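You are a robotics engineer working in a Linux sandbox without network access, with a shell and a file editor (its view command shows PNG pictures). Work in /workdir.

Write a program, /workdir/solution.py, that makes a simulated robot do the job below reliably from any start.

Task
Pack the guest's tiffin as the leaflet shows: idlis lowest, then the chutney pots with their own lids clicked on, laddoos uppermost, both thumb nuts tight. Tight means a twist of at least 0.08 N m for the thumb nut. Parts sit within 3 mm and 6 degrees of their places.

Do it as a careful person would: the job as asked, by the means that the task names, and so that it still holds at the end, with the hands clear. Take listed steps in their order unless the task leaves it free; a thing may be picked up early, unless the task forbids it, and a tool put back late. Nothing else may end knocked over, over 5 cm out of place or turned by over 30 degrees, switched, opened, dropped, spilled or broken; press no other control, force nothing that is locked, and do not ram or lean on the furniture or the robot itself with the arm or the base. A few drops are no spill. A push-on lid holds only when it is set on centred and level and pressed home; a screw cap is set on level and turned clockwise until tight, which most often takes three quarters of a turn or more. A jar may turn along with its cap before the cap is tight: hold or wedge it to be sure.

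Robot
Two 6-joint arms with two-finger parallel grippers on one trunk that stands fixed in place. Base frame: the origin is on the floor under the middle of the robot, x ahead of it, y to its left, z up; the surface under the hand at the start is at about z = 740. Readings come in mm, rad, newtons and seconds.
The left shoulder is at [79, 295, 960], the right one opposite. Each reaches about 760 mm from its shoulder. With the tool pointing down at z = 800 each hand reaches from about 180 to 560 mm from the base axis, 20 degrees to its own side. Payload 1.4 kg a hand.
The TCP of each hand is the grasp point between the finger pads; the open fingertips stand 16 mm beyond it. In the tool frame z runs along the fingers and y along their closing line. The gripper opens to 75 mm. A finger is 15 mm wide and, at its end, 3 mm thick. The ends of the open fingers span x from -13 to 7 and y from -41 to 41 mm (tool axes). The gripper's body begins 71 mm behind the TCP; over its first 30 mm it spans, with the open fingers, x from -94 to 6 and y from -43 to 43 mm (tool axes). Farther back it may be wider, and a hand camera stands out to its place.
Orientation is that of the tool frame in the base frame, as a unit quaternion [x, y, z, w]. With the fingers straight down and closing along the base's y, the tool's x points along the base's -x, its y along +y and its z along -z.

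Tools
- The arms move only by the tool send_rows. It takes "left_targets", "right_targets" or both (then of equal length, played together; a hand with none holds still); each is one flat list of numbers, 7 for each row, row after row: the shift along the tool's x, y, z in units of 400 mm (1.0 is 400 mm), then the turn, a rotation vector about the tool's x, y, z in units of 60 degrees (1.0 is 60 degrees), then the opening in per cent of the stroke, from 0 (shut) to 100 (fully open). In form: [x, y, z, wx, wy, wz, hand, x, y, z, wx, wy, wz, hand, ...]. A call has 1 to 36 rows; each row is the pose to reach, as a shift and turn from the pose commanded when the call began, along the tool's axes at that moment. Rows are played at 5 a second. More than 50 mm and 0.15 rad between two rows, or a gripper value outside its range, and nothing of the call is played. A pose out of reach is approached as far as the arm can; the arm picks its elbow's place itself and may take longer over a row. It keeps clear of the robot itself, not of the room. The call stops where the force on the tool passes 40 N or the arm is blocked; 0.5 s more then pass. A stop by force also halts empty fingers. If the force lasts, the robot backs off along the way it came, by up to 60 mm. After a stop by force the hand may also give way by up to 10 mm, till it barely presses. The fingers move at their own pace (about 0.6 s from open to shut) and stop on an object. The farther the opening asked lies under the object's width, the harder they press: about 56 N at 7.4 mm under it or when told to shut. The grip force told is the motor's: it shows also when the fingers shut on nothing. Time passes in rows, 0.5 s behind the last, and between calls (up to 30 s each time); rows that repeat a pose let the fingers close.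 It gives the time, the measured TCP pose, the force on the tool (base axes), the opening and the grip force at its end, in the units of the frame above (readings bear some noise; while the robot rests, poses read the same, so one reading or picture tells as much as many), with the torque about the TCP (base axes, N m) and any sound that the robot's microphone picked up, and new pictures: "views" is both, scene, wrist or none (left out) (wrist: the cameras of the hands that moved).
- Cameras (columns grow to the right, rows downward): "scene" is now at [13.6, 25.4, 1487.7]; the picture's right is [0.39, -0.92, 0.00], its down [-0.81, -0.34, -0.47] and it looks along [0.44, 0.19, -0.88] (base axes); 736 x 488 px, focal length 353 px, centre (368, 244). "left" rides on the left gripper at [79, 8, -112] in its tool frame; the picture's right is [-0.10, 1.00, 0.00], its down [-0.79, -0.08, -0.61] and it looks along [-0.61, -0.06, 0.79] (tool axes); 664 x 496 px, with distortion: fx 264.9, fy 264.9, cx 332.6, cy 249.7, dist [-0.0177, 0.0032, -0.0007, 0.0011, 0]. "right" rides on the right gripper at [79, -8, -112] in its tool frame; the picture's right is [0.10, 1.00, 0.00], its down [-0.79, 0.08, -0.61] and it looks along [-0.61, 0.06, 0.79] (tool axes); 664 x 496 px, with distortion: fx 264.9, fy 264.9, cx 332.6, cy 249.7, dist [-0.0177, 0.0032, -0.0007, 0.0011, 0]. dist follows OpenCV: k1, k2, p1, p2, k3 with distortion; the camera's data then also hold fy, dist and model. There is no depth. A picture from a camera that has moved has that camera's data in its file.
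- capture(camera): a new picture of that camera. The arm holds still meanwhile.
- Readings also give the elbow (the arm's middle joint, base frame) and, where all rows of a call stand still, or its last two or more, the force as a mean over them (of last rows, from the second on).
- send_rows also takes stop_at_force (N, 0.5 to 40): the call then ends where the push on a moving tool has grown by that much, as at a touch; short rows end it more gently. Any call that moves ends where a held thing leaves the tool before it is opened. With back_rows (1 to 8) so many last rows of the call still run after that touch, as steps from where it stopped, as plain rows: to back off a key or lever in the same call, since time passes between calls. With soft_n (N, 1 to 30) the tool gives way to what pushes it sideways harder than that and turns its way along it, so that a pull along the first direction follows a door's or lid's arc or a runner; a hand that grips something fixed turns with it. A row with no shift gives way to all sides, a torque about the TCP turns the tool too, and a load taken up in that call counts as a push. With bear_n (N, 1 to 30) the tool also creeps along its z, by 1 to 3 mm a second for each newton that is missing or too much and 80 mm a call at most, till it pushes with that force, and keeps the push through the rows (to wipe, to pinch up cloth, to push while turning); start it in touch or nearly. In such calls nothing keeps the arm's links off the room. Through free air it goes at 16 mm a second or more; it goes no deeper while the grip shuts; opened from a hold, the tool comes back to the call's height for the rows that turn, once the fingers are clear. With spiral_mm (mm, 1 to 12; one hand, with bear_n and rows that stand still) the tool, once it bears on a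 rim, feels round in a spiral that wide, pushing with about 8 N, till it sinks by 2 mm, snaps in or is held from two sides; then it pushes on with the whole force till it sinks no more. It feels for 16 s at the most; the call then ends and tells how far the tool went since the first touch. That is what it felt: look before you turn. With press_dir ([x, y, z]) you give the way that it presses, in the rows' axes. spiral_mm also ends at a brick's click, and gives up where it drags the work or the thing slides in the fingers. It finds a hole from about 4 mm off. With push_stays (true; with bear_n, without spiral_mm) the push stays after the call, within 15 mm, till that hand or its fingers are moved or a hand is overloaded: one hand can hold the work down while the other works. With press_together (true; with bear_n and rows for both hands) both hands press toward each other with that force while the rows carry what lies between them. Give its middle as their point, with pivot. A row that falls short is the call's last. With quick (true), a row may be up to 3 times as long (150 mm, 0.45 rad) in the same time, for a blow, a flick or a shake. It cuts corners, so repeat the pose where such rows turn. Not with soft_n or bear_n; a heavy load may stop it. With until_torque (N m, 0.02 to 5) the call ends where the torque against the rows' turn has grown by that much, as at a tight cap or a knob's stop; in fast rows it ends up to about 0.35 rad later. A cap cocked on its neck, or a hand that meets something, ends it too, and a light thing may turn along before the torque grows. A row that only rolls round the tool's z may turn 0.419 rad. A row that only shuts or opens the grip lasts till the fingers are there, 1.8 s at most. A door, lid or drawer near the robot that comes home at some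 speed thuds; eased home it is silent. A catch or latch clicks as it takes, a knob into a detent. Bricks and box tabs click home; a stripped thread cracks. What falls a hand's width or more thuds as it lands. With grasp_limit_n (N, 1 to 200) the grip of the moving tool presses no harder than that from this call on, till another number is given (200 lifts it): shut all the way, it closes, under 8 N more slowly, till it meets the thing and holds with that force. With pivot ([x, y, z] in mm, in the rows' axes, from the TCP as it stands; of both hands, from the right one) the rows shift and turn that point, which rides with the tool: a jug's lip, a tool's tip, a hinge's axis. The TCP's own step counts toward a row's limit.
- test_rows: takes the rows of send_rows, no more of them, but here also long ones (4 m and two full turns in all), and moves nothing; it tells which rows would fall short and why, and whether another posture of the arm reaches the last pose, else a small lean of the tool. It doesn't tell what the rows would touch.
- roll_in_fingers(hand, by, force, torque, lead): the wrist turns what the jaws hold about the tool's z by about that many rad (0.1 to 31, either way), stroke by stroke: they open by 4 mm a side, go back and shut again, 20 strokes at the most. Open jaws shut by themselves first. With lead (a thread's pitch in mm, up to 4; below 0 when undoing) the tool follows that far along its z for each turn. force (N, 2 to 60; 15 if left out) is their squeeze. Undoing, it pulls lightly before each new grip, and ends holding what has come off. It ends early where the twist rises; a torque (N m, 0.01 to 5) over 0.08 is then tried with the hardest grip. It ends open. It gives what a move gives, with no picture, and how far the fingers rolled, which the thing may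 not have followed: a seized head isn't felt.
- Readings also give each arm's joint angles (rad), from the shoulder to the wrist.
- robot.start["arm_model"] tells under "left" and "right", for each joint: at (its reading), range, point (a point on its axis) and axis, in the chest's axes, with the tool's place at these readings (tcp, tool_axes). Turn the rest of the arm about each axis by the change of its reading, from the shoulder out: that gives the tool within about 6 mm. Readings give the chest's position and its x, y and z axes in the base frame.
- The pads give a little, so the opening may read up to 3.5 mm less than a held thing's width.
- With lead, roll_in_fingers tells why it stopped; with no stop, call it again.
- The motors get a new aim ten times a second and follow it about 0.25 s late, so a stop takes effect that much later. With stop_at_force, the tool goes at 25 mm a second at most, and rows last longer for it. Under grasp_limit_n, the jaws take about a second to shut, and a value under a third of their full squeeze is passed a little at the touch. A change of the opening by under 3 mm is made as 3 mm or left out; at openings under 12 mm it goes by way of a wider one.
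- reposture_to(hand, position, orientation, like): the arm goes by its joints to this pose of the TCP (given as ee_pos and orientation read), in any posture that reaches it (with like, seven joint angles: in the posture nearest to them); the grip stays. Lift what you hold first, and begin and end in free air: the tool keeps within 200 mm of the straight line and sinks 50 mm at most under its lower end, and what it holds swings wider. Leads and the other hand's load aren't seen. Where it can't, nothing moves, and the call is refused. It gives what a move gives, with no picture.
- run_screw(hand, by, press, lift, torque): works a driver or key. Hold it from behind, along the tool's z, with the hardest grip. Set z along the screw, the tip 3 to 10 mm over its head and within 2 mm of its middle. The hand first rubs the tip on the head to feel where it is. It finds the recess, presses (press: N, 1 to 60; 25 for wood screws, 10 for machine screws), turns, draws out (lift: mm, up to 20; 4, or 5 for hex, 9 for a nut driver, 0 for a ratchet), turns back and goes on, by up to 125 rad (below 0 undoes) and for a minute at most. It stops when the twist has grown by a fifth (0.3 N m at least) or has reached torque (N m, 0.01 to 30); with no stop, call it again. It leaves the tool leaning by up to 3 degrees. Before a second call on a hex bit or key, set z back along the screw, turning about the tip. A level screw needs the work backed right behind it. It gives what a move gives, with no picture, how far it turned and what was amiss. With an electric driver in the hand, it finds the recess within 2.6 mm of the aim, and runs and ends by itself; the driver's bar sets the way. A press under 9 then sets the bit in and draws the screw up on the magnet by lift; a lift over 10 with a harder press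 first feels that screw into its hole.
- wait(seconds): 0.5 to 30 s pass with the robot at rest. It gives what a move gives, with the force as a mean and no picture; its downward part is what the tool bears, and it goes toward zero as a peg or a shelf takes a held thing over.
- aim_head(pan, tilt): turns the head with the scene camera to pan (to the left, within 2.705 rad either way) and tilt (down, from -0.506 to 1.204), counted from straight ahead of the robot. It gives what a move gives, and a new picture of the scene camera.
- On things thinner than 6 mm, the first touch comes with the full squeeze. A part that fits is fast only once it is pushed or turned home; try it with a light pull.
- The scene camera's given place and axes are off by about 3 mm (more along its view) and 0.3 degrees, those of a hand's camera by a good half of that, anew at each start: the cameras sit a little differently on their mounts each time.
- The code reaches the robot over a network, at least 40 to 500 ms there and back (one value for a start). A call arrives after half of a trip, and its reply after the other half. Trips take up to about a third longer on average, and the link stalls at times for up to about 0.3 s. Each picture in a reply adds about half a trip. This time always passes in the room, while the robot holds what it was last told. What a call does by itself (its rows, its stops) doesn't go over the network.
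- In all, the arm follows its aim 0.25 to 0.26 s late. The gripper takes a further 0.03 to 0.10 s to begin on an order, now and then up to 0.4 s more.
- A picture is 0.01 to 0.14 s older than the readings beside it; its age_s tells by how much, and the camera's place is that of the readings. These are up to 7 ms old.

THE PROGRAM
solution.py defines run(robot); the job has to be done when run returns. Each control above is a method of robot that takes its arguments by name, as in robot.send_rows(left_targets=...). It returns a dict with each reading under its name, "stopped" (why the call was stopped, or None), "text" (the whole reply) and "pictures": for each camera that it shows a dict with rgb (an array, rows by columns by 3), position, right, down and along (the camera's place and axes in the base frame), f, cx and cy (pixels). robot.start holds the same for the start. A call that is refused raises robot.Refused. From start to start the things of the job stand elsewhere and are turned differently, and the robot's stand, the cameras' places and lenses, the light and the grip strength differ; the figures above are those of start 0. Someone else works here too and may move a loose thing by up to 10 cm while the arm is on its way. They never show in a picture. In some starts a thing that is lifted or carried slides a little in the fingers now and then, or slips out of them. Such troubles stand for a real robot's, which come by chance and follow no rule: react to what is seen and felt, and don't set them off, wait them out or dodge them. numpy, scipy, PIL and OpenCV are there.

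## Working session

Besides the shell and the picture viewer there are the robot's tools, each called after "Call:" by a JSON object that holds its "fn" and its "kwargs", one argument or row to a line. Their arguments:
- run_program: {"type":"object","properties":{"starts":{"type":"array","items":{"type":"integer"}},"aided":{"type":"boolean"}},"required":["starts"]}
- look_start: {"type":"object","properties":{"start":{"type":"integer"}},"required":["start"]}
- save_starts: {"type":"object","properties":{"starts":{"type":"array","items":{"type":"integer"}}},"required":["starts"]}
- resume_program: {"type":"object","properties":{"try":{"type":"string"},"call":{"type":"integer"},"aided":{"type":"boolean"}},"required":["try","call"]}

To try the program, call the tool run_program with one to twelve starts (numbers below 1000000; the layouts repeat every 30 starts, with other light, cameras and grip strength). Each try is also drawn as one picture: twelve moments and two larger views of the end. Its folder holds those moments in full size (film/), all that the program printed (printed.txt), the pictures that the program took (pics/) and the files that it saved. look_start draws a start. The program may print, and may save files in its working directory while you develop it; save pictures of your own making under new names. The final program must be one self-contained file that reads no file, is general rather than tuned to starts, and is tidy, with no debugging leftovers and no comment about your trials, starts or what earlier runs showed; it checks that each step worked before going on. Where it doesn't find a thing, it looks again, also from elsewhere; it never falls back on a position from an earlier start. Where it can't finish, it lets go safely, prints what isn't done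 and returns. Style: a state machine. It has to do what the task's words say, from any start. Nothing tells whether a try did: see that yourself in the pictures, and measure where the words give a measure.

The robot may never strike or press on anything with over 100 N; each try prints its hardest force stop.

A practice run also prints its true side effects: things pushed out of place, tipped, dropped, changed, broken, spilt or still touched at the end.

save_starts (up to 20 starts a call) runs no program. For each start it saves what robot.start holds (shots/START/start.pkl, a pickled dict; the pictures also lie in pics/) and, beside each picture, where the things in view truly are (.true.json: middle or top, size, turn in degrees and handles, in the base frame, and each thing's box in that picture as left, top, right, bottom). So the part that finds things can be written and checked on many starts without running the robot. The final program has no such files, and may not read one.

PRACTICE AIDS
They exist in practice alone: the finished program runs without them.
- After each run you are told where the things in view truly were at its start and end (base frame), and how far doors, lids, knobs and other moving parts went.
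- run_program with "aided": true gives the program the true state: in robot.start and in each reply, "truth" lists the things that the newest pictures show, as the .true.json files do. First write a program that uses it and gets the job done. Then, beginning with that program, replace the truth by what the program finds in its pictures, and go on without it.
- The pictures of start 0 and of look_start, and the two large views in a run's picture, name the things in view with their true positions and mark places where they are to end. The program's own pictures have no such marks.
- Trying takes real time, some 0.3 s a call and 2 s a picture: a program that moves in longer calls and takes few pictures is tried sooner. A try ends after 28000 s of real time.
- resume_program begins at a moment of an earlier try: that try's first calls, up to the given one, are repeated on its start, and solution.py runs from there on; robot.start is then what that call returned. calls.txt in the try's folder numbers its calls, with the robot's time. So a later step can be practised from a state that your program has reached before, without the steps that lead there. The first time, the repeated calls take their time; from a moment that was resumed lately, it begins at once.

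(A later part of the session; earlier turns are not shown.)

```bash
cd /workdir; cat src/07_planning.py
```

```text
# ------------------------------------------------------------------ planning

LEEWAY = 0.05           # rad that joints keep from their limits
PITCHES = np.array([0, 8, 16, 24, 32, 39, 45, 51]) * DEG
STEEP_VIEW = 32 * DEG   # the pitch up to which the hand's camera sees into the tiffin
HOVER = 45.0            # way of the fingers from the first look to the grasp
ELBOW_ROOM = 30.0       # that the frame keeps from other things
SNUG = 4                # by which the fingers open around a thing inside a tin
ROD_ROOM = 2.0          # more than from other things, as the hand cannot slide off a rod's end
BRUSHING = -1.5         # the least gap at which a finger still gets by
NUT_PLAY = 9            # by which the fingers open between two strokes
WRIST_OFFSET = 44.0     # of the roll axis from the fingertips
# The robot keeps the corners of the gripper's body and the camera ahead of its stand or above it.
CORNERS = np.array([[x, y, -62, 1] for x in (-94, 6) for y in (-43, 43)] + [[98, 0, -120, 1], [98, 0, -94, 1]], float)
KEEP_AHEAD, KEEP_ABOVE = 164.0, 945.0


@dataclass
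class Grip:
    """How a kind of part is taken."""
    height: float       # of the pinch above the part's foot
    depth: float        # of the fingertips below the pinch
    width: float        # of the part between the fingers
    gap: float          # how much wider the fingers come
    force: float
    give: float = 0.0   # how far it may be set down out of level and still settle
    weight: float = 0.2


GRIPS = {FRAME: Grip(ROD_TOP - 28, 12, 6, 24, 200, weight=3.3), TIN: Grip(TIN_TOP - 12, 12, 3, 20, 200, weight=0.8),
         LID: Grip(KNOB_TOP - 8, 7, 2 * KNOB_RADIUS, 18, 50), HANDLE: Grip(GRIP_Z, 9, 2 * GRIP_RADIUS, 18, 50),
         IDLI: Grip(10.5, 4.5, 40, 12, 1.5, 17 * DEG), LADDOO: Grip(16, 4.5, 32, 12, 1.5, 9 * DEG),
         NUT: Grip(8, 5, 23, 14, 18), **{pot: Grip(21, 6, 36, 14, 14) for pot in POTS},
         **{cap: Grip(6.5, 4.5, 40, 14, 14) for cap in CAPS}}


# Where a fingertip can bear on a part to draw it along.
DRAG_POINTS = {LID: arc(0, LID_TOP, 40, spacing=10)[:, :3], HANDLE: np.array([[x, 0, STRIP_TOP] for x in (-52, 52)]),
               **{cap: arc(0, cap.height, 6)[:, :3] for cap in CAPS}}


def pinch_point(pitch, depth):
    """The point between the fingers that lies so far above their lowest corner."""
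    middle = FINGER_X - 7.0 + 2.5 * pitch
    return np.array([middle, 0, FINGER_END - (depth - (FINGER_X - middle) * np.sin(pitch)) / np.cos(pitch)])


def grasps(kind):
    """Tool poses in a part's axes, by family; those of a family differ only by the part's symmetry."""
    grip = GRIPS[kind]
    if kind is TIN:
        holds = [((TIN_RADIUS - 2) * heading(a), a + side * 90 * DEG)
                 for a in np.arange(60, 121, 10) * DEG for side in (1, -1)]
    elif kind is FRAME:
        holds = [(ROD_X * heading(0), side * a) for a in np.arange(70, 111, 20) * DEG for side in (1, -1)]
    else:
        holds = [(np.zeros(3), yaw) for yaw in (np.arange(0, 180, 15) * DEG if kind is LID else [0.0])]
    families = []
    for (point, yaw), pitch in itertools.product(holds, PITCHES):
        R = tool_axes(yaw, pitch)
        families.append(symmetries(kind) @ pose(R, point + grip.height * UP - R @ pinch_point(pitch, grip.depth)))
    return np.array(families)


def symmetries(kind):
    step = 180 if kind.skin is None else 5 if kind.food else 10
    return np.array([pose(rot_z(a), np.zeros(3)) for a in np.arange(0, 360, step) * DEG])


def pinch_of(kind, grasp):
    """The point of a part (its own axes) at which a grasp pinches it."""
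    return carry(grasp, pinch_point(pitch_of(grasp), GRIPS[kind].depth))


def pitch_of(tool):
    return np.arccos(np.clip(-tool[..., 2, 2], -1, 1))


def backed_off(tool, way):
    return shifted(tool, -way * tool[:3, 2])


class Clutter:
    """All that a hand has to stay clear of."""

    FAR = 25.0

    def __init__(self, world, without=()):
        self.room = world.room
        drums = []
        for thing in world.things:
            if thing not in without and not thing.held:
                nudge = 1.5 if thing.kind.food and not thing.loose else 0.0     # which does packed food no harm
                for x, bore, radius, low, high, rounding in thing.kind.drums:
                    foot = carry(thing.pose(), [x, 0, 0])
                    drums.append([*foot[:2], bore, radius - nudge, foot[2] + low, foot[2] + high, rounding])
        self.drums = np.array(drums).reshape(-1, 7)
        self.rods = np.array([[x, y, z] for x, y, _, radius, low, high, _ in drums if radius == ROD_RADIUS
                              for z in np.arange(high - ROD_RADIUS, low, -4)])

    def gap(self, points, table=TABLE_Z):
        """The least distance from these points to anything."""
        least = min(self.FAR, points[:, 2].min() - table, self.room.gaps(points).min())
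        points = points[points[:, 2] < self.drums[:, 5].max(initial=0) + self.FAR]
        if not len(points):
            return least
        low, high = points.min(axis=0) - self.FAR, points.max(axis=0) + self.FAR
        reach = self.drums[:, 3:4]
        near = np.all((self.drums[:, :2] + reach > low[:2]) & (self.drums[:, :2] - reach < high[:2]), axis=1)
        for x, y, bore, radius, foot, top, rounding in self.drums[near & (self.drums[:, 5] > low[2])]:
            px, py, pz = points[points[:, 2] < top + least].T
            if len(px):
                r = np.hypot(px - x, py - y)
                side = np.maximum(r - radius, bore - r) + rounding
                up = np.maximum(pz - top, foot - pz) + rounding
                outside = np.hypot(np.maximum(side, 0), np.maximum(up, 0))
                least = min(least, (outside + np.minimum(np.maximum(side, up), 0)).min() - rounding)
        return least

    def gap_at(self, tool, shape, table=TABLE_Z, enough=-np.inf):
        """The same for an arm at a pose.  The rods are so thin that they could pass between its points."""
        gap = shape.distances(tool, self.rods).min() - ROD_RADIUS - ROD_ROOM if len(self.rods) else self.FAR
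        return gap if gap < enough else min(gap, self.gap(carry(tool, shape.points), table))

    def gap_along(self, poses, shape, table=TABLE_Z, enough=-np.inf):
        least = self.FAR
        for T in poses:
            least = min(least, self.gap_at(T, shape, table, enough))
            if least < enough:
                break
        return least


def straight(start, end, spacing):
    twist = twist_between(start, end)
    count = int(max(norm(twist[3:]), 100 * norm(twist[:3])) / spacing) + 1
    return np.array([nudged(start, twist * k / count) for k in range(count + 1)])


def strain(hand, poses):
    """The cost of working near the arm's limits at these poses; endless beyond them."""
    leeway = hand.chain.leeway(hand.linkage.postures(poses)).min(axis=(0, 1))
    x, _, z, _ = np.moveaxis(poses @ CORNERS.T, -2, 0)
    room = np.minimum(np.maximum(x - KEEP_AHEAD, z - KEEP_ABOVE), 4 * (z - TABLE_Z - 7)).min(axis=(0, -1))
    cost = 3 * np.clip(1 - leeway / 0.25, 0, 1) ** 2 + 15 * np.clip(1 - room / 32, 0, 1) ** 2
    return np.where((leeway > LEEWAY) & (room > 0), cost, np.inf)


def crowding(gap):
    """The cost of passing something at this distance."""
    return np.inf if gap < BRUSHING else 12 * np.exp(-gap / 2.5)


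def cheapest(costs, extra):
    """The least of costs[i] + extra(i) with its index; extra is dear to work out and never negative."""
    best = (np.inf, None)
    for i in np.argsort(costs):
        if costs[i] >= best[0] - 0.2:
            break
        best = min(best, (costs[i] + extra(i), i), key=lambda pair: pair[0])
    return best


def hover_over(tools, loose):
    """Where the fingers start their way in: along themselves, but straight down into the tiffin."""
    hovers = tools.copy()
    hovers[..., :3, 3] += 10 * UP - HOVER * (tools[..., :3, 2] if loose else -UP)
    return hovers


def best_pick(hand, clutter, thing, tools):
    """Of these tool poses, the best to come in to and to lift a thing from: cost and index."""
    grip, hovers = GRIPS[thing.kind], hover_over(tools, thing.loose)
    shape, costs = Shape(hand, grip.width + (grip.gap if thing.loose else SNUG)), strain(hand, np.array([tools, hovers]))
    for other, failed in thing.failed_grasps:
        if other is hand:
            costs += 6 * (np.abs(tools[:, :3] - failed[:3]) / [0.3, 0.3, 0.3, 15] < 1).all(axis=(1, 2))
    return cheapest(costs, lambda i: crowding(clutter.gap_along(straight(tools[i], hovers[i], 20), shape, TABLE_Z - 8, BRUSHING)))


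def best_place(hand, clutter, kind, tools, rise, extra=0.0):
    """Of these tool poses, the best to come straight down to from `rise` above: cost and index."""
    tops = tools.copy()
    tops[:, 2, 3] += rise
    shape = Shape(hand, GRIPS[kind].width + SNUG)
    return cheapest(strain(hand, np.array([tools, tops])) + extra,
                    lambda i: crowding(clutter.gap_at(tools[i], shape, TABLE_Z - 8, BRUSHING)))


def rise_over(clutter, place):
    """How far over its place a part must be to be clear of all around it."""
    near = norm(clutter.drums[:, :2] - place[:2, 3]) - clutter.drums[:, 3] < 100
    return max(clutter.drums[near, 5].max(initial=TABLE_Z) + 14 - place[2, 3], 30.0)


def leanings(kind):
    """Turns about the closing line by which a part may be set down out of level."""
    leans = np.arange(-16, 17, 4) * DEG
    return leans[np.abs(leans) <= GRIPS[kind].give]


def leaned(tools, lean, pinch):
    """Tool poses turned about the closing line through a point (tool axes)."""
    R = rot([0, -lean, 0])
    return tools @ pose(R, pinch - R @ pinch)


def plan_place(hand, clutter, kind, place, in_hand):
    """Cost and the part's pose for setting it down at `place` as it sits in the hand."""
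    level = place @ symmetries(kind) @ inverse(in_hand)
    pinch = carry(in_hand, GRIPS[kind].height * UP)
    tools = np.concatenate([leaned(level, lean, pinch) for lean in leanings(kind)])
    extra = np.repeat(np.abs(leanings(kind)) / (5 * DEG), len(level))
    if place[2, 3] > TRAY_Z + 0.5:
        extra += np.maximum(pitch_of(tools) - STEEP_VIEW, 0) / (2 * DEG)
    cost, index = best_place(hand, clutter, kind, tools, rise_over(clutter, place), extra)
    return cost, None if index is None else tools[index] @ in_hand


class Transfer:
    """How one hand can best bring one of some like things to a place."""

    def __init__(self, hand, world, things, place):
        kind, before, after = things[0].kind, Clutter(world), Clutter(world, without=things)
        families = grasps(kind)
        self.hand, self.slants = hand, pitch_of(families[:, 0]) / (20 * DEG)
        self.placing = functools.cache(lambda i: plan_place(hand, after, kind, place, inverse(families[i][0]))[0])
        picks = {}

        def both_ends_cost(i):
            picks[i] = min(((*best_pick(hand, before, thing, thing.pose() @ families[i]), thing) for thing in things),
                           key=lambda pick: pick[0])
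            return picks[i][0] + self.placing(i) if np.isfinite(picks[i][0]) else np.inf

        self.cost, best = cheapest(self.slants, both_ends_cost)
        self.thing = self.grasp = None      # the grasp is the tool's pose in the thing's axes
        if np.isfinite(self.cost):
            self.thing, self.grasp = picks[best][2], families[best][picks[best][1]]

    def ideal_cost(self):
        """The cost if the thing lay where this hand could take it as it likes."""
        return cheapest(self.slants, self.placing)[0]


def lifted(hand, T, height):
    """T raised to a height, and drawn toward the shoulder as far as the arm's reach demands."""
    inward = np.r_[hand.chain.base[:2] - T[:2, 3], 0]
    poses = np.array([shifted(T, max(height - T[2, 3], 0) * UP + share * inward) for share in np.arange(0, 0.6, 0.02)])
    reached = np.isfinite(strain(hand, poses[None]))
    return poses[np.argmax(reached)] if reached.any() else None


def swing(hand, start, end, spacing=12.0):
    """The tool's way between two poses when all joints turn evenly."""
    first, last = hand.chain.solve(np.array([start, end]))
    count = int(max(norm(end[:3, 3] - start[:3, 3]), 150 * np.abs(last - first).max()) / spacing) + 1
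    return np.array([start] + [hand.chain.forward(first + (last - first) * k / count) for k in range(1, count)] + [end])


def plan_route(hand, clutter, start, goal, shape):
    """Legs from start to goal, as low as they are clear; None if there is no way."""
    ends = min(clutter.gap_at(T, shape) for T in (start, goal))
    best, best_gap = None, min(ends, 3.0) - 2.0
    for height in (0, 830, 870, 910, 950, 985, 1020, 1060):
        stops = [start, lifted(hand, start, height), lifted(hand, goal, height), goal]
        if any(stop is None for stop in stops) or np.isnan(hand.chain.solve(np.array(stops))).any():
            continue
        legs = [straight(*stops[:2], 12.0), swing(hand, *stops[1:3]), straight(*stops[2:], 12.0)]
        gap = min(clutter.gap_along(legs[1], shape, enough=best_gap) - 8,
                  *(clutter.gap_along(leg[1:-1], shape) + max(0, 10 - ends) for leg in legs[::2]))
        if gap > best_gap:
            best, best_gap = legs, gap
        if gap >= 9:
            break
    return best


def plan_view_of(hand, clutter, point):
    """A pose from which the hand's camera looks steeply down on a point."""
    poses, costs = [], []
    for yaw, pitch, way in itertools.product(np.arange(0, 360, 20) * DEG, PITCHES[:4], (170, 210, 250, 290, 330)):
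        R, slant = tool_axes(yaw, pitch), pitch + 12 * DEG
        eye = point + way * (np.cos(slant) * UP - np.sin(slant) * heading(yaw))
        poses.append(pose(R, eye - R @ hand.camera.local[:3, 3]))
        costs.append(pitch / (10 * DEG) + way / 80 + norm(twist_between(hand.pose(), poses[-1])[:3]))
    cost, index = cheapest(costs + strain(hand, np.array([poses])), lambda i: crowding(clutter.gap_at(poses[i], hand.shape()) - 10))
    return poses[index] if np.isfinite(cost) else None


def astride(yaw, pitch):
    """The tool's pose for turning a nut whose foot is at the origin."""
    R, grip = tool_axes(yaw, pitch), GRIPS[NUT]
    return pose(R, grip.height * UP - R @ pinch_point(pitch, grip.depth))


def plan_stroke(hand, clutter, seat):
    """The longest clockwise row of such poses by which a hand can turn a nut down to its seat."""
    shape, strokes = Shape(hand, GRIPS[NUT].width + NUT_PLAY), [[]]
    for pitch in PITCHES[:4]:
        tools = [astride(yaw, pitch) for yaw in np.arange(360, 0, -10) * DEG]
        placed = np.array([[shifted(tool, seat + height * UP) for tool in tools] for height in (0, 25)])
        clear = [cost < 2.5 and clutter.gap_at(tool, shape) > 2.5 for tool, cost in zip(placed[0], strain(hand, placed))]
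        strokes += [[tool for tool, _ in run] for free, run in itertools.groupby(zip(2 * tools, 2 * clear), lambda pair: pair[1]) if free]
    return max(strokes, key=len)


def table_spots(xs, ys, yaws, floors=(TABLE_Z,)):
    return np.array([pose(rot_z(yaw), at) for *at, yaw in itertools.product(xs, ys, floors, yaws)])


def spot_gaps(world, thing, spots):
    """For each spot, how far a thing set down there lies within the bare table, and from each other thing."""
    rim = thing.kind.bulk[thing.kind.bulk[:, 2] == 0]
    points = rim @ spots[:, :3, :3].transpose(0, 2, 1) + spots[:, None, :3, 3]
    gaps = {}
    for other in world.things:
        if other is not thing and not other.held:
            gaps[other] = np.min([norm(spots[:, :2, 3] + x * spots[:, :2, 0] - carry(other.pose(), [at, 0, 0])[:2]) - radius - reach
                                  for x, _, radius, *_ in thing.kind.drums for at, _, reach, *_ in other.kind.drums], axis=0)
    return world.room.free(points).min(axis=1), gaps


def remoteness(hands, spots):
    """The cost of working at these spots with all of these hands."""
    way = np.max([norm(spots[:, :2, 3] - hand.chain.base[:2]) for hand in hands], axis=0)
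    return np.maximum(way - 400, 0) / 12 + np.maximum(310 - spots[:, 0, 3], 0) / 8


def plan_drag(hand, world, thing):
    """Cost, tool pose (in the thing's axes) and new spot for drawing a flat thing toward the middle."""
    placed, clutter, best = thing.pose(), Clutter(world, [thing]), (np.inf, None, None)
    toward = np.r_[400, hand.chain.base[1] / 2] - placed[:2, 3]
    spots = np.array([shifted(placed, way * heading(np.arctan2(*toward[::-1]) + turn * DEG))
                      for way in (70, 40) for turn in (0, 25, -25, 50, -50)])
    free, gaps = spot_gaps(world, thing, spots)
    for spot in spots[np.min([free, *gaps.values()], axis=0) > 8][:1]:
        shift = spot[:3, 3] - placed[:3, 3]
        touches = carry(placed, DRAG_POINTS.get(thing.kind, np.zeros((0, 3))))
        for touch in touches[np.argsort(-touches @ shift)[:1]]:
            rolls = np.array([rot_z(roll * DEG) for roll in (0, 45, -45, 90, -90)])
            tools = np.array([pose(R, touch + 3 * np.sin(pitch) * UP - R @ SHUT_TIP) for yaw in np.arange(0, 360, 15) * DEG
                              for pitch in PITCHES[2:] for R in tool_axes(yaw, pitch) @ rolls])
            ways = np.array([[shifted(tool, by) for tool in tools] for by in (0 * UP, 35 * UP, shift)])
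            cost, index = cheapest(strain(hand, ways) + pitch_of(tools) / (20 * DEG), lambda i: crowding(min(
                clutter.gap_along(ways[:, i], Shape(hand, 0), TABLE_Z - 4), Clutter(world).gap_at(tools[i], Shape(hand, 0), 0) + 6)))
            if np.isfinite(cost):
                best = cost, inverse(placed) @ tools[index], spot
    return best


def plan_backdrop(hand, world, over):
    """A pose near `over` at which the hand's camera has the load against the bare table."""
    tools = np.array([shifted(over, way * heading(a * DEG)) for way in (110, 150) for a in range(0, 360, 20)])
    ends = tools @ hand.load.local @ np.array([[x, 0, 0, 1] for x in (-ROD_X, 0, ROD_X)]).T
    eyes = (tools @ hand.camera.local)[:, :, 3:]
    clutter = Clutter(world)

    def covered(i):
        rays = (ends[i] - eyes[i])[:3].T
        behind = [ends[i, :3].T + rays * share * (TABLE_Z + 15 - ends[i, 2, :, None]) / rays[:, 2:] for share in (0.3, 0.6, 1.0)]
        return 0.3 * (clutter.FAR - clutter.gap(np.vstack(behind), 0)) + crowding(clutter.gap_at(tools[i], hand.shape()) - 8)

    cost, index = cheapest(strain(hand, tools[None]), covered)
    return tools[index] if np.isfinite(cost) else None


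# Between the rods and the wall of the lowest tin there is but one way for the hand to each idli's place (frame's axes).
TIGHT_WAYS = np.array([[pose(tool_axes(yaw * DEG, -8 * DEG), IDLI_RING * heading(angle * DEG) + z * UP) for z in (30, 200)]
                       for angle, yaw in ((210, 45), (330, 135), (90, 270))])


def plan_stand(world, hands, frame):
    """Where the frame is to stand so that both hands reach all of it, and the things in the way there."""
    spots = np.concatenate([frame.pose() @ symmetries(FRAME),
                            table_spots(range(270, 460, 10), range(-120, 180, 10), np.arange(0, 360, 15) * DEG)])
    free, gaps = spot_gaps(world, frame, spots)
    cost = remoteness(hands, spots) + 1e3 * (free < 6)
    for x in (ROD_X + WRIST_OFFSET, -ROD_X - WRIST_OFFSET):
        cost += 3 * np.min([remoteness([hand], spots @ pose(np.eye(3), [x, 0, 0])) for hand in hands], axis=0)
    for way in TIGHT_WAYS:
        cost += np.min([np.full(len(spots), 30), *(strain(hand, spots @ way[:, None]) + 2 * (hand.side == "left") for hand in hands)], axis=0)
    cost[2:] += 2
    for other, gap in gaps.items():
        fixed = other.kind.food or other.kind is TIN
        cost += np.where(gap < ELBOW_ROOM, 1e3 if fixed else 5.0, 3 * np.clip((65 - gap) / (65 - ELBOW_ROOM), 0, 1) ** 2)
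    best = np.argmin(cost)
    return spots[best], [other for other, gap in gaps.items() if gap[best] < ELBOW_ROOM]


def plan_aside(world, hands, thing, stand):
    """Free spots, best first, where these hands can take a thing up again with the fingers straight down."""
    yaws = np.arange(0, 180, 45 if thing.kind.skin is None else 180) * DEG
    spots = table_spots(range(250, 560, 15), range(-420, 430, 15), yaws, {TABLE_Z, thing.kind.floor})
    free, gaps = spot_gaps(world, thing, spots)
    gap = np.min([*gaps.values(), norm(spots[:, :2, 3] - stand[:2, 3]) - FRAME.radius - thing.kind.radius - 25], axis=0)
    cost = remoteness(hands, spots) + 1e3 * (free < 10) + 1e3 * (gap < 20) + np.maximum(55 - gap, 0) / 6
    cost += 10 * (spots[:, 2, 3] != thing.kind.floor)
    return [spots[i] for i in np.argsort(cost)[:40:8] if cost[i] < 1e3]
```

```bash
cd /workdir; cat src/08_arm.py src/09_skills.py
```

```text
# ------------------------------------------------------------------ moving

class Setback(Exception):
    """A step did not go as planned."""


class Arm(Hand):
    """Moves one hand to true poses, and keeps the estimate up to date while it does."""

    MOST_ROWS = 36
    STRAY_PACE = 0.014      # rad a row: the readings cannot follow a faster change of the elbow's error
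    STIFFNESS = np.array([80, 80, 80, 10, 10, 10]) * 1e3    # of the joints, N mm per rad

    def __init__(self, robot, world, side):
        super().__init__(world, robot.start, side)
        self.robot, self.reply = robot, robot.start
        self.command = self.chain.tool
        self.opening = STROKE
        self.load = None
        self.parked = False

    def pose(self):
        return self.tool.pose()

    def take(self, reply):
        self.reply = reply
        self.read(reply)
        if reply["stopped"] or "out of reach" in reply["text"]:
            self.command = self.linkage.reading
        return reply

    def play(self, commands, opening=None, **options):
        """Sends commanded poses as rows, up to the first stop."""
        self.parked = False
        self.opening = self.opening if opening is None else float(np.clip(opening, 0, STROKE))
        path = [self.command]
        for command in commands:
            twist = twist_between(path[-1], command)
            count = int(max(norm(twist[3:]) / 45, norm(twist[:3]) / 0.14)) + 1
            path += [blend(path[-1], command, (k + 1) / count) for k in range(count)]
        for first in range(1, len(path), self.MOST_ROWS):
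            rows, origin = [], inverse(self.command)
            for self.command in path[first:first + self.MOST_ROWS]:
                step = origin @ self.command
                rows += [*step[:3, 3] / 400, *rotvec(step[:3, :3]) / (60 * DEG), 100 * self.opening / STROKE]
            reply = self.take(self.robot.send_rows(**{self.side + "_targets": [float(v) for v in rows]}, **options))
            if reply["stopped"]:
                break
        return self.reply

    def reading_for(self, true):
        return self.linkage.reading_for(true @ inverse(self.tool.local))

    def travel(self, legs, stride=28.0, lead=0.0, **options):
        """Follows legs of true poses, easing in and out of each; `lead` keeps that share of the present lag."""
        ahead = twist_between(self.burdened(self.linkage.reading), self.command)
        commands = []
        for leg in legs:
            steps = np.array([twist_between(a, b) for a, b in itertools.pairwise(leg)])
            way = np.r_[0, np.cumsum(np.max([norm(steps[:, 3:]), 300 * norm(steps[:, :3]),
                                             stride * np.abs(np.diff(self.linkage.straying(leg))) / self.STRAY_PACE], axis=0))]
            if way[-1] < 0.5:
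                continue
            count = int(way[-1] / stride + 2.5)
            speeds = np.minimum(np.minimum(np.arange(count), np.arange(count)[::-1]) + 1, 3)
            for station in np.interp(np.cumsum(speeds) / speeds.sum() * way[-1], way, np.arange(len(leg))):
                index = min(int(station), len(leg) - 2)
                true = nudged(leg[index], steps[index] * (station - index))
                commands.append(nudged(self.burdened(self.reading_for(true)), lead * ahead))
        return self.play(commands + commands[-1:], **options) if commands else self.reply

    def slide(self, goal, stride=6.0, **options):
        """Goes straight and slowly to a pose nearby."""
        return self.travel([straight(self.pose(), goal, 10.0)], stride, lead=0.7, **options)

    def miss(self, goal, marks):
        """How far points on the tool lie from where they would at the goal, sideways counting most."""
        return norm((carry(self.pose(), marks) - carry(goal, marks)) * [1, 1, 0.5]).max()

    def settle(self, goal, marks, tolerance=0.5, tries=5):
        """Works off the lag of the soft joints."""
        for _ in range(tries):
            if self.miss(goal, marks) < tolerance:
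                break
            twist = 0.7 * twist_between(self.pose(), goal)
            twist *= min(1.0, 6.0 / max(norm(twist[3:]), 100 * norm(twist[:3])))
            self.play([nudged(self.command, twist * share) for share in (0.5, 1.0, 1.0)])
        return self.miss(goal, marks)

    def shape(self):
        return Shape(self, max(self.width, self.opening), self.load)

    def go(self, goal):
        """Goes to a pose by a way that is clear of everything."""
        legs = plan_route(self, Clutter(self.world), self.pose(), goal, self.shape())
        if legs is None:
            raise Setback("no clear way for the %s hand" % self.side)
        if self.travel(legs)["stopped"]:
            raise Setback("the %s hand was stopped: %s" % (self.side, self.reply["stopped"]))

    def set_fingers(self, opening, force=200, rows=2):
        return self.play([self.command] * rows, opening, grasp_limit_n=force)

    def bearing(self, start, force, point):
        """The command that makes the soft joints bear down on a point of the tool where `start` holds them."""
        q = self.chain.solve(start)
        if np.isnan(q).any():
            return start
        _, points, axes = self.chain.frames(q)
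        moments = np.sum(np.cross(carry(start, point) - points, -force * UP) * axes, axis=1)
        return self.chain.forward(q + moments / self.STIFFNESS)

    def burdened(self, command, share=1.0):
        """The same for holding up the load."""
        if self.load is None:
            return command
        return self.bearing(command, -share * GRIPS[self.load.kind].weight, self.load.local[:3, 3])

    def look(self, least=SURE):
        """Takes a picture and learns from it; gives the things that it shows."""
        picture = self.picture(self.play([self.command], views="wrist"))
        found = self.world.follow(picture, self.camera)
        if self.calibrated:
            found.update(self.world.discover(picture, self.camera, self.world.unaccounted(), least))
        for tin in [thing for thing in found if thing.kind is TIN and isinstance(thing.parent, Thing)]:
            found.update(self.world.rummage(picture, self.camera, tin))
        return found

    def inspect(self, thing):
        """Looks down on a thing from close above; tells whether it was seen."""
        view = plan_view_of(self, Clutter(self.world), carry(thing.pose(), thing.kind.height * UP))
        if view is not None:
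            self.go(view)
        return thing in self.look()

    def rise(self):
        """Goes straight up until the hand and its load are clear of all around them."""
        clutter, shape = Clutter(self.world), self.shape()
        ways = np.array([shifted(self.pose(), height * UP) for height in range(20, 220, 20)])
        ways = ways[np.cumprod(np.isfinite(strain(self, ways[None]))) > 0]
        if len(ways):
            self.slide(next((T for T in ways[1:] if clutter.gap_at(T, shape) > 15), ways[-1]), 10)

    def lower_and_open(self):
        """Lets the load go on whatever is under it."""
        self.slide(shifted(self.pose(), (TABLE_Z - self.load.pose()[2, 3]) * UP), stop_at_force=8)
        self.load = None
        self.set_fingers(self.width + 10, rows=3)
        self.rise()

    def park(self):
        """Goes high up, out of the other arm's way and the head's view."""
        if not self.parked:
            self.go(pose(tool_axes(0, 80 * DEG), self.chain.base * [1, 1, 0] + [330, 0, 1270]))
            self.parked = True


# ------------------------------------------------------------------ handling

FINGERTIPS = np.array([[0, 20, 10.0], [0, -20, 10.0]])
# Height of the underside of a part's holes above its foot.
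HOLES_AT = {TIN: EAR_TOP - 3, LID: LID_TOP - 3, HANDLE: 0.0}
TIGHT = 0.15    # N m


def marks_of(kind):
    """Two points of a part that tell how well it lies."""
    x = ROD_X if kind.skin is None else 0.0
    return np.array([[x, 0, HOLES_AT.get(kind, 0.0)], [-x, 0, HOLES_AT.get(kind, 0.0)]])


class Worker(Arm):
    """What one hand can do with the parts.  Goals are functions, as every picture moves them a little."""

    def sight(self, thing):
        """Makes sure that a thing is still where the hand is heading."""
        before = thing.pose()
        if thing not in self.look() and thing.loose:
            raise Setback("the %s is not to be seen" % thing.kind.name)
        moved = twist_between(before, thing.pose())
        if norm(moved[3:]) > 10 or (thing.kind.skin is None and norm(moved[:3]) > 10 * DEG):
            raise Setback("the %s has moved" % thing.kind.name)

    def grips(self, kind):
        width = GRIPS[kind].width
        return max(0.5 * width, width - 9, 1.8) < self.width < width + 6

    def load_marks(self):
        return carry(self.load.local, marks_of(self.load.kind))

    def pick(self, thing, grasp):
        kind, grip = thing.kind, GRIPS[thing.kind]

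        def goal(back):
            return backed_off(thing.pose() @ grasp, back)

        self.set_fingers(grip.width + (grip.gap if thing.loose else SNUG), rows=1)
        self.go(hover_over(thing.pose() @ grasp, thing.loose))
        self.sight(thing)
        near = kind.height - grip.height + grip.depth + 4
        above = goal(near) if thing.loose else shifted(goal(0), near * UP)
        self.slide(above, 10)
        self.sight(thing)
        self.settle(goal(near) if thing.loose else above, FINGERTIPS, 2.0)
        self.slide(goal(0))
        if self.settle(goal(0), FINGERTIPS, 0.9) > 3:
            raise Setback("the fingers do not get down to the %s" % kind.name)
        self.set_fingers(0, grip.force, 3)
        if not self.grips(kind):
            raise Setback("the fingers missed the %s" % kind.name)
        in_hand = inverse(self.pose()) @ thing.pose()
        thing.pinch = carry(in_hand, pinch_of(kind, grasp)) * [1, 0, 1]
        self.load = thing
        thing.reset(self.tool, shifted(in_hand, thing.pinch - carry(in_hand, pinch_of(kind, grasp))), np.zeros(6))
        thing.loosen(spread(2.5, 4.0, 1.0, 1.2) if kind.skin is None else spread(0.8, 0, 0.8, 1.0), thing.pinch)
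        self.play([self.burdened(self.command, share) for share in (0.5, 1.0)])
        self.slide(shifted(self.pose(), 14 * UP))
        self.watch()

    def watch(self, sliding=1.0):
        """Measures how the load sits in the fingers; tells whether it was seen."""
        thing = self.load
        if not self.grips(thing.kind):
            raise Setback("the %s has slipped out" % thing.kind.name)
        thing.jolt(0.2 * sliding)
        for frame in self.world.of_kind(FRAME):
            frame.jolt(0.04)
        return thing in self.look()

    def bring_over(self, target):
        """Carries the load over the pose target(); gives the tool's pose for each height above that."""
        thing, clutter = self.load, Clutter(self.world)
        placed = plan_place(self, clutter, thing.kind, target(), thing.local)[1]
        if placed is None:
            raise Setback("the %s cannot be put in as it is held" % thing.kind.name)
        variant, planned = inverse(target()) @ placed, target()

        def goal(height):
            return shifted(target() @ variant @ inverse(thing.local), height * UP)

        self.go(goal(rise_over(clutter, planned)))
        self.watch(2.0)
        if norm(target()[:3, 3] - planned[:3, 3]) > 10:
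            return self.bring_over(target)
        return goal

    def line_up(self, goal, height, tolerance):
        """Brings the load exactly over its place."""
        if self.slide(goal(height + 1), 10)["stopped"] or self.miss(goal(height), FINGERTIPS) > 10:
            raise Setback("something is in the way of the %s" % self.load.kind.name)
        for _ in range(3):
            self.watch(0.4)
            if self.miss(goal(height), self.load_marks()) < 1.3 * tolerance:
                return
            self.settle(goal(height), self.load_marks(), tolerance, 3)

    def height_over(self, target):
        """How far the highest mark of the load still is above its place."""
        marks = marks_of(self.load.kind)
        return (carry(self.load.pose(), marks) - carry(target(), marks))[:, 2].max()

    def let_go(self, base, wider):
        """Opens the fingers and rises clear."""
        self.play([self.burdened(self.command, share) for share in (-0.5, -1.0)])
        thing, self.load = self.load, None
        grip = GRIPS[thing.kind]
        self.set_fingers(max(self.width, grip.width) + wider, rows=3)
        thing.put_on(base)
        self.slide(shifted(self.pose(), (thing.kind.height - grip.height + grip.depth + 12) * UP))

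    def set_down(self, base, target):
        """Puts the load on the table or into a tin."""
        goal = self.bring_over(target)
        for height in (94, 50, 6) if base else (12,):
            if height < self.height_over(target):
                self.line_up(goal, height, 0.8 if base else 2.5)
        self.slide(goal(0))
        self.settle(goal(-0.3), self.load_marks(), 0.8 if base else 2.0, 3)
        self.let_go(base, SNUG if base else 12)

    def thread(self, frame, target):
        """Lowers the load with its holes over the rods."""
        thing = self.load
        goal = self.bring_over(target)
        entry = carry(frame.pose(), ROD_TOP * UP)[2] - carry(target(), marks_of(thing.kind))[:, 2].mean()
        within = entry - 12
        for attempt in range(6):
            if attempt and thing.doubted:
                self.measure_aside(goal(entry + 25))
            self.line_up(goal, entry + 4, 0.5)
            self.slide(goal(within), 2.5)
            self.watch()
            if self.height_over(target) < entry - 5:
                break
        else:
            raise Setback("the %s does not go onto the rods" % thing.kind.name)
        for height in np.linspace(within, 4, 2 + int(within / 60))[1:] if within > 10 else []:
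            self.slide(goal(height), 8)
            self.watch()
        self.slide(goal(-2), 3)
        self.watch()
        self.let_go(frame, 10)

    def measure_aside(self, over):
        """Holds the load over the bare table for a moment, where steel shows well."""
        self.slide(over, 10)
        aside = plan_backdrop(self, self.world, over)
        if aside is not None:
            self.go(aside)
            self.watch(3.0)
            self.go(over)

    def snap_on(self, pot, target):
        """Sets a lid on its pot and presses it home."""
        goal = self.bring_over(target)
        for height in (30, 10):
            self.line_up(goal, height, 0.6)
        self.slide(goal(-1), 2)
        self.settle(goal(0), self.load_marks(), 0.8, 2)
        self.set_fingers(0, 28)
        start, foot = self.command, self.load_marks()[0]
        for low, high in itertools.pairwise((0, 13, 18, 23, 28, 33)):
            reply = self.play([self.bearing(start, force, foot) for force in [*np.linspace(low, high, 7)[1:], high]])
            if "snap" in reply["text"] or reply["stopped"]:
                break
        if not reply["stopped"]:
            self.play([self.bearing(start, force, foot) for force in np.linspace(high, 0, 7)])
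        if "snap" not in reply["text"]:
            self.slide(goal(35))
            raise Setback("the %s does not click on" % self.load.kind.name)
        self.let_go(pot, 5)

    def start_nut(self, frame, target):
        """Sets a nut on the end of its rod, where it sinks to the first turn of the thread."""
        goal = self.bring_over(target)
        for _ in range(4):
            self.line_up(goal, NUT_SINKS + 4, 0.5)
            self.slide(goal(-2), 2)
            for radius in (0, 2, 3.5):
                if radius:
                    self.play([shifted(self.command, radius * heading(a * DEG) - UP) for a in range(0, 361, 30)]
                              + [shifted(self.command, -UP)])
                self.watch()
                if self.height_over(target) < NUT_SINKS / 2:
                    self.settle(goal(-0.5), self.load_marks(), 0.8, 2)
                    return self.let_go(frame, NUT_PLAY)
        raise Setback("the nut does not go onto its rod")

    def screw(self, nut, seat, stroke):
        """Turns a nut, stroke by stroke, until the twist rises at its seat (a height on the frame)."""
        def poses():
            return [shifted(tool, nut.pose()[:3, 3]) for tool in stroke]

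        opening, advance = GRIPS[NUT].width + NUT_PLAY, LEAD * (len(stroke) - 1) / 36
        self.set_fingers(opening, rows=1)
        self.go(shifted(poses()[0], 45 * UP))
        self.look()
        self.slide(shifted(poses()[0], 14 * UP), 10)
        self.settle(shifted(poses()[0], 14 * UP), FINGERTIPS, 1.5, 3)
        self.slide(poses()[0])
        for _ in range(int((nut.local[2, 3] - seat + 3) / advance) + 2):
            self.look()
            self.settle(poses()[0], FINGERTIPS, 1.2, 2)
            self.set_fingers(0, GRIPS[NUT].force)
            if not self.grips(NUT):
                raise Setback("the fingers missed the nut")
            start = yaw_of(self.pose())
            stopped = self.travel([poses()], 40, until_torque=TIGHT)["stopped"]
            turned = wrap(start - yaw_of(self.pose()) - 2.8) + 2.8
            self.set_fingers(opening)
            nut.local = shifted(nut.local, -LEAD * turned / (2 * np.pi) * UP)
            nut.belief.loosen(nut, spread(0, 0, 0, 0.1))
            nut.parent.jolt(0.3)
            if stopped and nut.local[2, 3] < seat + 2:
                return self.slide(shifted(self.pose(), 35 * UP))
            reached = min(int(turned / (10 * DEG) + 0.5), len(stroke) - 1)
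            self.travel([[self.pose(), *poses()[reached::-1]]], 40)
        raise Setback("the nut does not get tight")

    def drag(self, thing, tool, shift):
        """Draws a flat thing over the table with the shut fingertips."""
        def goal(height):
            return shifted(thing.pose() @ tool, height * UP)

        self.set_fingers(0, 10)
        self.go(goal(35))
        self.sight(thing)
        self.slide(goal(5))
        self.settle(goal(5), [SHUT_TIP], 1.5)
        self.slide(goal(0), 2)
        lag, start = twist_between(self.reading_for(goal(0)), self.command), goal(0)
        shares = np.r_[0, 0, 0, np.linspace(0, 1, 20), 1, 1]
        forces = np.r_[2, 4, np.full(22, 6), 0]
        self.play([self.bearing(nudged(self.reading_for(shifted(start, share * shift)), lag), force, SHUT_TIP)
                   for share, force in zip(shares, forces)])
        thing.local = shifted(thing.local, shift)
        thing.jolt(2.0)
        self.slide(shifted(self.pose(), 40 * UP))
        self.look()
```

```bash
cd /workdir; cat src/10_job.py
```

```text
# ------------------------------------------------------------------ the job

NUT_SEAT = PLATE_TOP + 2 * TIN_PITCH + LID_SEAT + KNOB_TOP + STRIP_TOP
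PATIENCE = 8        # setbacks that one step may take, and as many detours
DETOUR_COST = 6.0   # of setting a thing down on the way to take it better


@dataclass(eq=False)
class Step:
    """One picture of the leaflet: a part goes to `place`, in the axes of the part that `base` brought."""
    kind: Kind
    base: "Step" = None
    place: np.ndarray = None
    thing: Thing = None
    done: bool = False
    setbacks: int = 0
    detours: int = 0

    def target(self):
        return self.place if self.base is None else self.base.thing.pose() @ self.place

    def errors(self):
        """How far the part lies beside and above its place, and how far it leans."""
        off = self.thing.local[:3, 3] - self.place[:3, 3]
        return norm(off[:2]), off[2], tilt_of(self.thing.local)


def leaflet():
    steps = [frame := Step(FRAME)]

    def add(kind, base, z, radius=0.0, degrees=0):
        steps.append(Step(kind, base, pose(np.eye(3), radius * heading(degrees * DEG) + z * UP)))
        return steps[-1]

    tin = add(TIN, frame, PLATE_TOP)
    for degrees in (210, 330, 90):
        add(IDLI, tin, TIN_FLOOR, IDLI_RING, degrees)
    tin = add(TIN, frame, PLATE_TOP + TIN_PITCH)
    pots = [add(kind, tin, TIN_FLOOR, POT_RING, degrees) for kind, degrees in zip(POTS, (90, 270))]
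    for kind, pot in zip(CAPS, pots):
        add(kind, pot, CAP_SEAT)
    tin = add(TIN, frame, PLATE_TOP + 2 * TIN_PITCH)
    for degrees in (45, 135, 225, 315):
        add(LADDOO, tin, TIN_FLOOR, LADDOO_RING, degrees)
    add(LID, frame, PLATE_TOP + 2 * TIN_PITCH + LID_SEAT)
    add(HANDLE, frame, NUT_SEAT - STRIP_TOP)
    for degrees in (0, 180):
        add(NUT, frame, ROD_TOP - NUT_SINKS, ROD_X, degrees)
    return steps


@dataclass
class Move:
    """Bringing one thing to a step's place, or else to a spot on the table."""
    arm: Worker
    thing: Thing
    grasp: np.ndarray
    spot: np.ndarray = None


HEAD_VIEWS = ((0.55, 0.95), (-0.15, 1.0))
# x, y, yaw and pitch (degrees) from which each hand looks over its side of the table.
OVERVIEWS = {"left": ((400, 330, 0, 12), (380, 420, 25, 16), (330, 300, 75, 8), (330, 250, -80, 8), (400, 60, -35, 24)),
             "right": ((400, -200, 10, 12), (340, -260, -70, 8), (330, -200, 95, 8), (400, -20, 35, 24), (300, -80, 20, 0))}


class Job:
    """The state machine.  Each state is a method that does its work and returns the next state.

    survey -> choose -> fetch -> put_in -> check -> choose ... -> tighten -> finish
    choose may also lead to search, to drag, or by fetch to set_aside; a setback leads to recover.
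    """

    def __init__(self, robot):
        self.robot, self.world = robot, World()
        self.arms = [Worker(robot, self.world, side) for side in SIDES]
        self.head = Head(self.world)
        self.steps = leaflet()
        self.loose_nuts = [step for step in self.steps if step.kind is NUT]
        self.arm = self.move = None

    @property
    def step(self):
        return next((step for step in self.steps if not step.done), next(iter(self.loose_nuts), None))

    def run(self):
        state = self.survey
        while state is not None:
            state = self.attempt(state)

    def attempt(self, state):
        try:
            return state()
        except (Setback, self.robot.Refused) as setback:
            print("Setback:", setback)
            self.step.setbacks += 1
            return self.recover if self.step.setbacks < PATIENCE + 3 else self.finish

    def use(self, arm):
        """Gets the other hand out of the way."""
        for self.arm in self.arms:
            if self.arm is not arm:
                self.arm.park()
        self.arm = arm
        return arm

    def look_from_head(self, least=SURE):
        self.use(None)
        for pan, tilt in HEAD_VIEWS:
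            picture = self.head.picture(self.robot.aim_head(pan=pan, tilt=tilt))
            self.world.follow(picture, self.head.camera)
            self.world.discover(picture, self.head.camera, self.world.unaccounted(), least)
            yield picture

    def look_from_hand(self, arm, least=SURE):
        for x, y, yaw, pitch in OVERVIEWS[arm.side]:
            view = pose(tool_axes(yaw * DEG, pitch * DEG), [x, y, 960])
            if Clutter(self.world).gap_at(view, arm.shape()) > 10:
                self.use(arm).go(view)
                yield arm.look(least)

    def supply(self):
        """The things that could serve the present step."""
        if self.step.thing in self.world.things:
            return [self.step.thing]
        used = [step.thing for step in self.steps if step.done]
        spare = [thing for thing in self.world.of_kind(self.step.kind) if thing not in used]
        return [thing for thing in spare if not thing.loose] or [thing for thing in spare if not thing.doubted]

    def plan(self, things, place, spot=None):
        """Picks the best hand, thing and grasp for filling a place, if there is any; gives each hand's plan."""
        plans = sorted((Transfer(arm, self.world, things, place) for arm in self.arms),
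                       key=lambda plan: plan.cost + 0.5 * plan.hand.parked)
        self.move = plans[0].thing and Move(plans[0].hand, plans[0].thing, plans[0].grasp, spot)
        return plans

    def put_aside(self, things, *reaches):
        """Plans to bring one of these things to a free spot in reach of a group of hands; the first groups are better."""
        self.step.detours += 1
        thing = things[0]
        for hands in reaches:
            for spot in plan_aside(self.world, hands, thing, self.steps[0].place):
                if self.plan(things, spot, spot)[0].cost < 15:
                    return self.fetch
        cost, tool, spot, arm = min(((*plan_drag(arm, self.world, thing), arm) for arm in self.arms), key=lambda plan: plan[0])
        if tool is None:
            thing.failed_grasps.clear()
            raise Setback("neither hand can take the %s" % thing.kind.name)
        self.move = Move(arm, thing, tool, spot)
        return self.drag

    # -------------------------------------------------------------- states

    def survey(self):
        """Finds the parts and the room, and calibrates both hands against them."""
        for arm in self.arms:
            arm.find_fingers(Picture(self.robot.start["pictures"][arm.side]))
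        for picture in self.look_from_head():
            self.world.room.take_in(picture, self.head.camera.pose())
        self.world.room.work_out(self.world.things)
        for arm in self.arms[::-1]:
            list(self.look_from_hand(arm))
        self.world.room.work_out(self.world.things)
        return self.search if self.world.unaccounted() else self.choose

    def search(self):
        """Looks again, and from elsewhere, for what is missing."""
        for least in (SURE, TRUSTED):
            for _ in itertools.chain(self.look_from_head(least), *(self.look_from_hand(arm, least) for arm in self.arms)):
                if not self.world.unaccounted():
                    return self.choose
            if self.supply():
                return self.choose
        self.step.setbacks += 2
        raise Setback("the %s is nowhere to be seen" % self.step.kind.name)

    def choose(self):
        """Plans the next move."""
        step, self.move = self.step, None
        if step is None or max(step.setbacks, step.detours) >= PATIENCE:
            return self.finish
        if step.done:
            return self.tighten
        if not self.supply():
            return self.search
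        if step.kind is FRAME:
            step.thing = self.supply()[0]
            step.place, in_the_way = plan_stand(self.world, self.arms, step.thing)
            if in_the_way:
                return self.put_aside(in_the_way[:1], self.arms, self.arms[:1], self.arms[1:])
            if np.allclose(step.place[:3, 3], step.thing.pose()[:3, 3]):
                step.thing.align_with(step.place)
                step.done = True
                return self.choose
        plans = self.plan(self.supply(), step.target())
        if self.move and (plans[0].cost < DETOUR_COST or step.detours):
            return self.fetch
        handiest = min(plans, key=Transfer.ideal_cost)
        if self.move and plans[0].cost < handiest.ideal_cost() + DETOUR_COST:
            return self.fetch
        return self.put_aside(self.supply(), [handiest.hand], self.arms)

    def drag(self):
        move = self.move
        self.use(move.arm).drag(move.thing, move.grasp, move.spot[:3, 3] - move.thing.pose()[:3, 3])
        return self.choose

    def fetch(self):
        move = self.move
        move.thing.failed_grasps.append((move.arm, move.thing.pose() @ move.grasp))
        self.use(move.arm).pick(move.thing, move.grasp)
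        move.thing.failed_grasps.clear()
        return self.put_in if move.spot is None else self.set_aside

    def set_aside(self):
        self.arm.set_down(None, lambda: self.move.spot)
        self.arm.look()
        return self.choose

    def put_in(self):
        step, arm = self.step, self.arm
        base = step.base and step.base.thing
        if step.kind in HOLES_AT:
            arm.thread(base, step.target)
        elif step.kind in CAPS:
            arm.snap_on(base, step.target)
        elif step.kind is NUT:
            arm.start_nut(base, step.target)
        else:
            arm.set_down(base, step.target)
        step.thing = self.move.thing
        return self.check

    def check(self):
        """Looks whether the part rests at its place; if not, it is taken up again."""
        step, arm = self.step, self.arm
        seen = [step.thing in arm.look()]
        arm.rise()
        seen.append(arm.inspect(step.thing))
        if step.kind.skin is None:
            step.thing.align_with(step.place)
        if step.base is not None:
            aside, above, lean = step.errors()
            if step.kind in CAPS:
                step.base.thing.local = shifted(step.base.thing.local, (step.thing.local[:3, 3] - step.place[:3, 3]) * [1, 1, 0])
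                step.thing.local = step.place
            elif not any(seen) and step.kind is not HANDLE:
                self.world.lose(step.thing)
                raise Setback("the %s is not where it was put" % step.kind.name)
            elif any(seen) and (aside > 3 + step.setbacks or above > 3 + step.setbacks or (step.kind.skin is None and lean > 4 * DEG)):
                raise Setback("the %s does not sit right" % step.kind.name)
            step.thing.seat(step.place, step.kind in (*HOLES_AT, *CAPS, NUT))
        step.done = True
        return self.choose

    def tighten(self):
        step = self.step
        seat = step.target()[:3, 3] + (NUT_SEAT - step.place[2, 3]) * UP
        stroke, arm = max(((plan_stroke(arm, Clutter(self.world, [step.thing]), seat), arm) for arm in self.arms),
                          key=lambda plan: len(plan[0]))
        if len(stroke) < 3:
            raise Setback("neither hand has room to turn the nut")
        self.use(arm).screw(step.thing, NUT_SEAT, stroke)
        self.loose_nuts.remove(step)
        return self.choose

    def recover(self):
        """Gets the hand free, and finds out how things stand."""
        arm = self.arm
        if arm is None:
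            return self.choose
        if arm.load is not None and arm.grips(arm.load.kind):
            arm.rise()
            arm.watch(3.0)
            spots = plan_aside(self.world, [arm], arm.load, self.steps[0].place)
            self.move = Move(arm, arm.load, None, spots[self.step.setbacks % len(spots)])
            return self.set_aside
        if arm.load is not None:
            self.world.lose(arm.load)
            arm.load = None
        arm.set_fingers(arm.width + 5 if arm.opening < arm.width - 1 else arm.opening)
        arm.rise()
        arm.look()
        for tin in [step.thing for step in self.steps if step.kind is TIN and step.done][-1:]:
            if self.world.missing:
                arm.inspect(tin)
        return self.search if self.world.unaccounted() else self.choose

    def finish(self):
        """Lets go of everything, clears the hands away and tells what is not done."""
        for arm in self.arms:
            try:
                if arm.load is not None and arm.grips(arm.load.kind):
                    arm.lower_and_open()
                arm.park()
            except (Setback, self.robot.Refused) as setback:
                print("Setback:", setback)
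        for step in self.steps:
            if not step.done:
                print("Not done: putting in the", step.kind.name)
        for _ in self.loose_nuts:
            print("Not done: tightening a thumb nut")


def run(robot):
    Job(robot).run()
```

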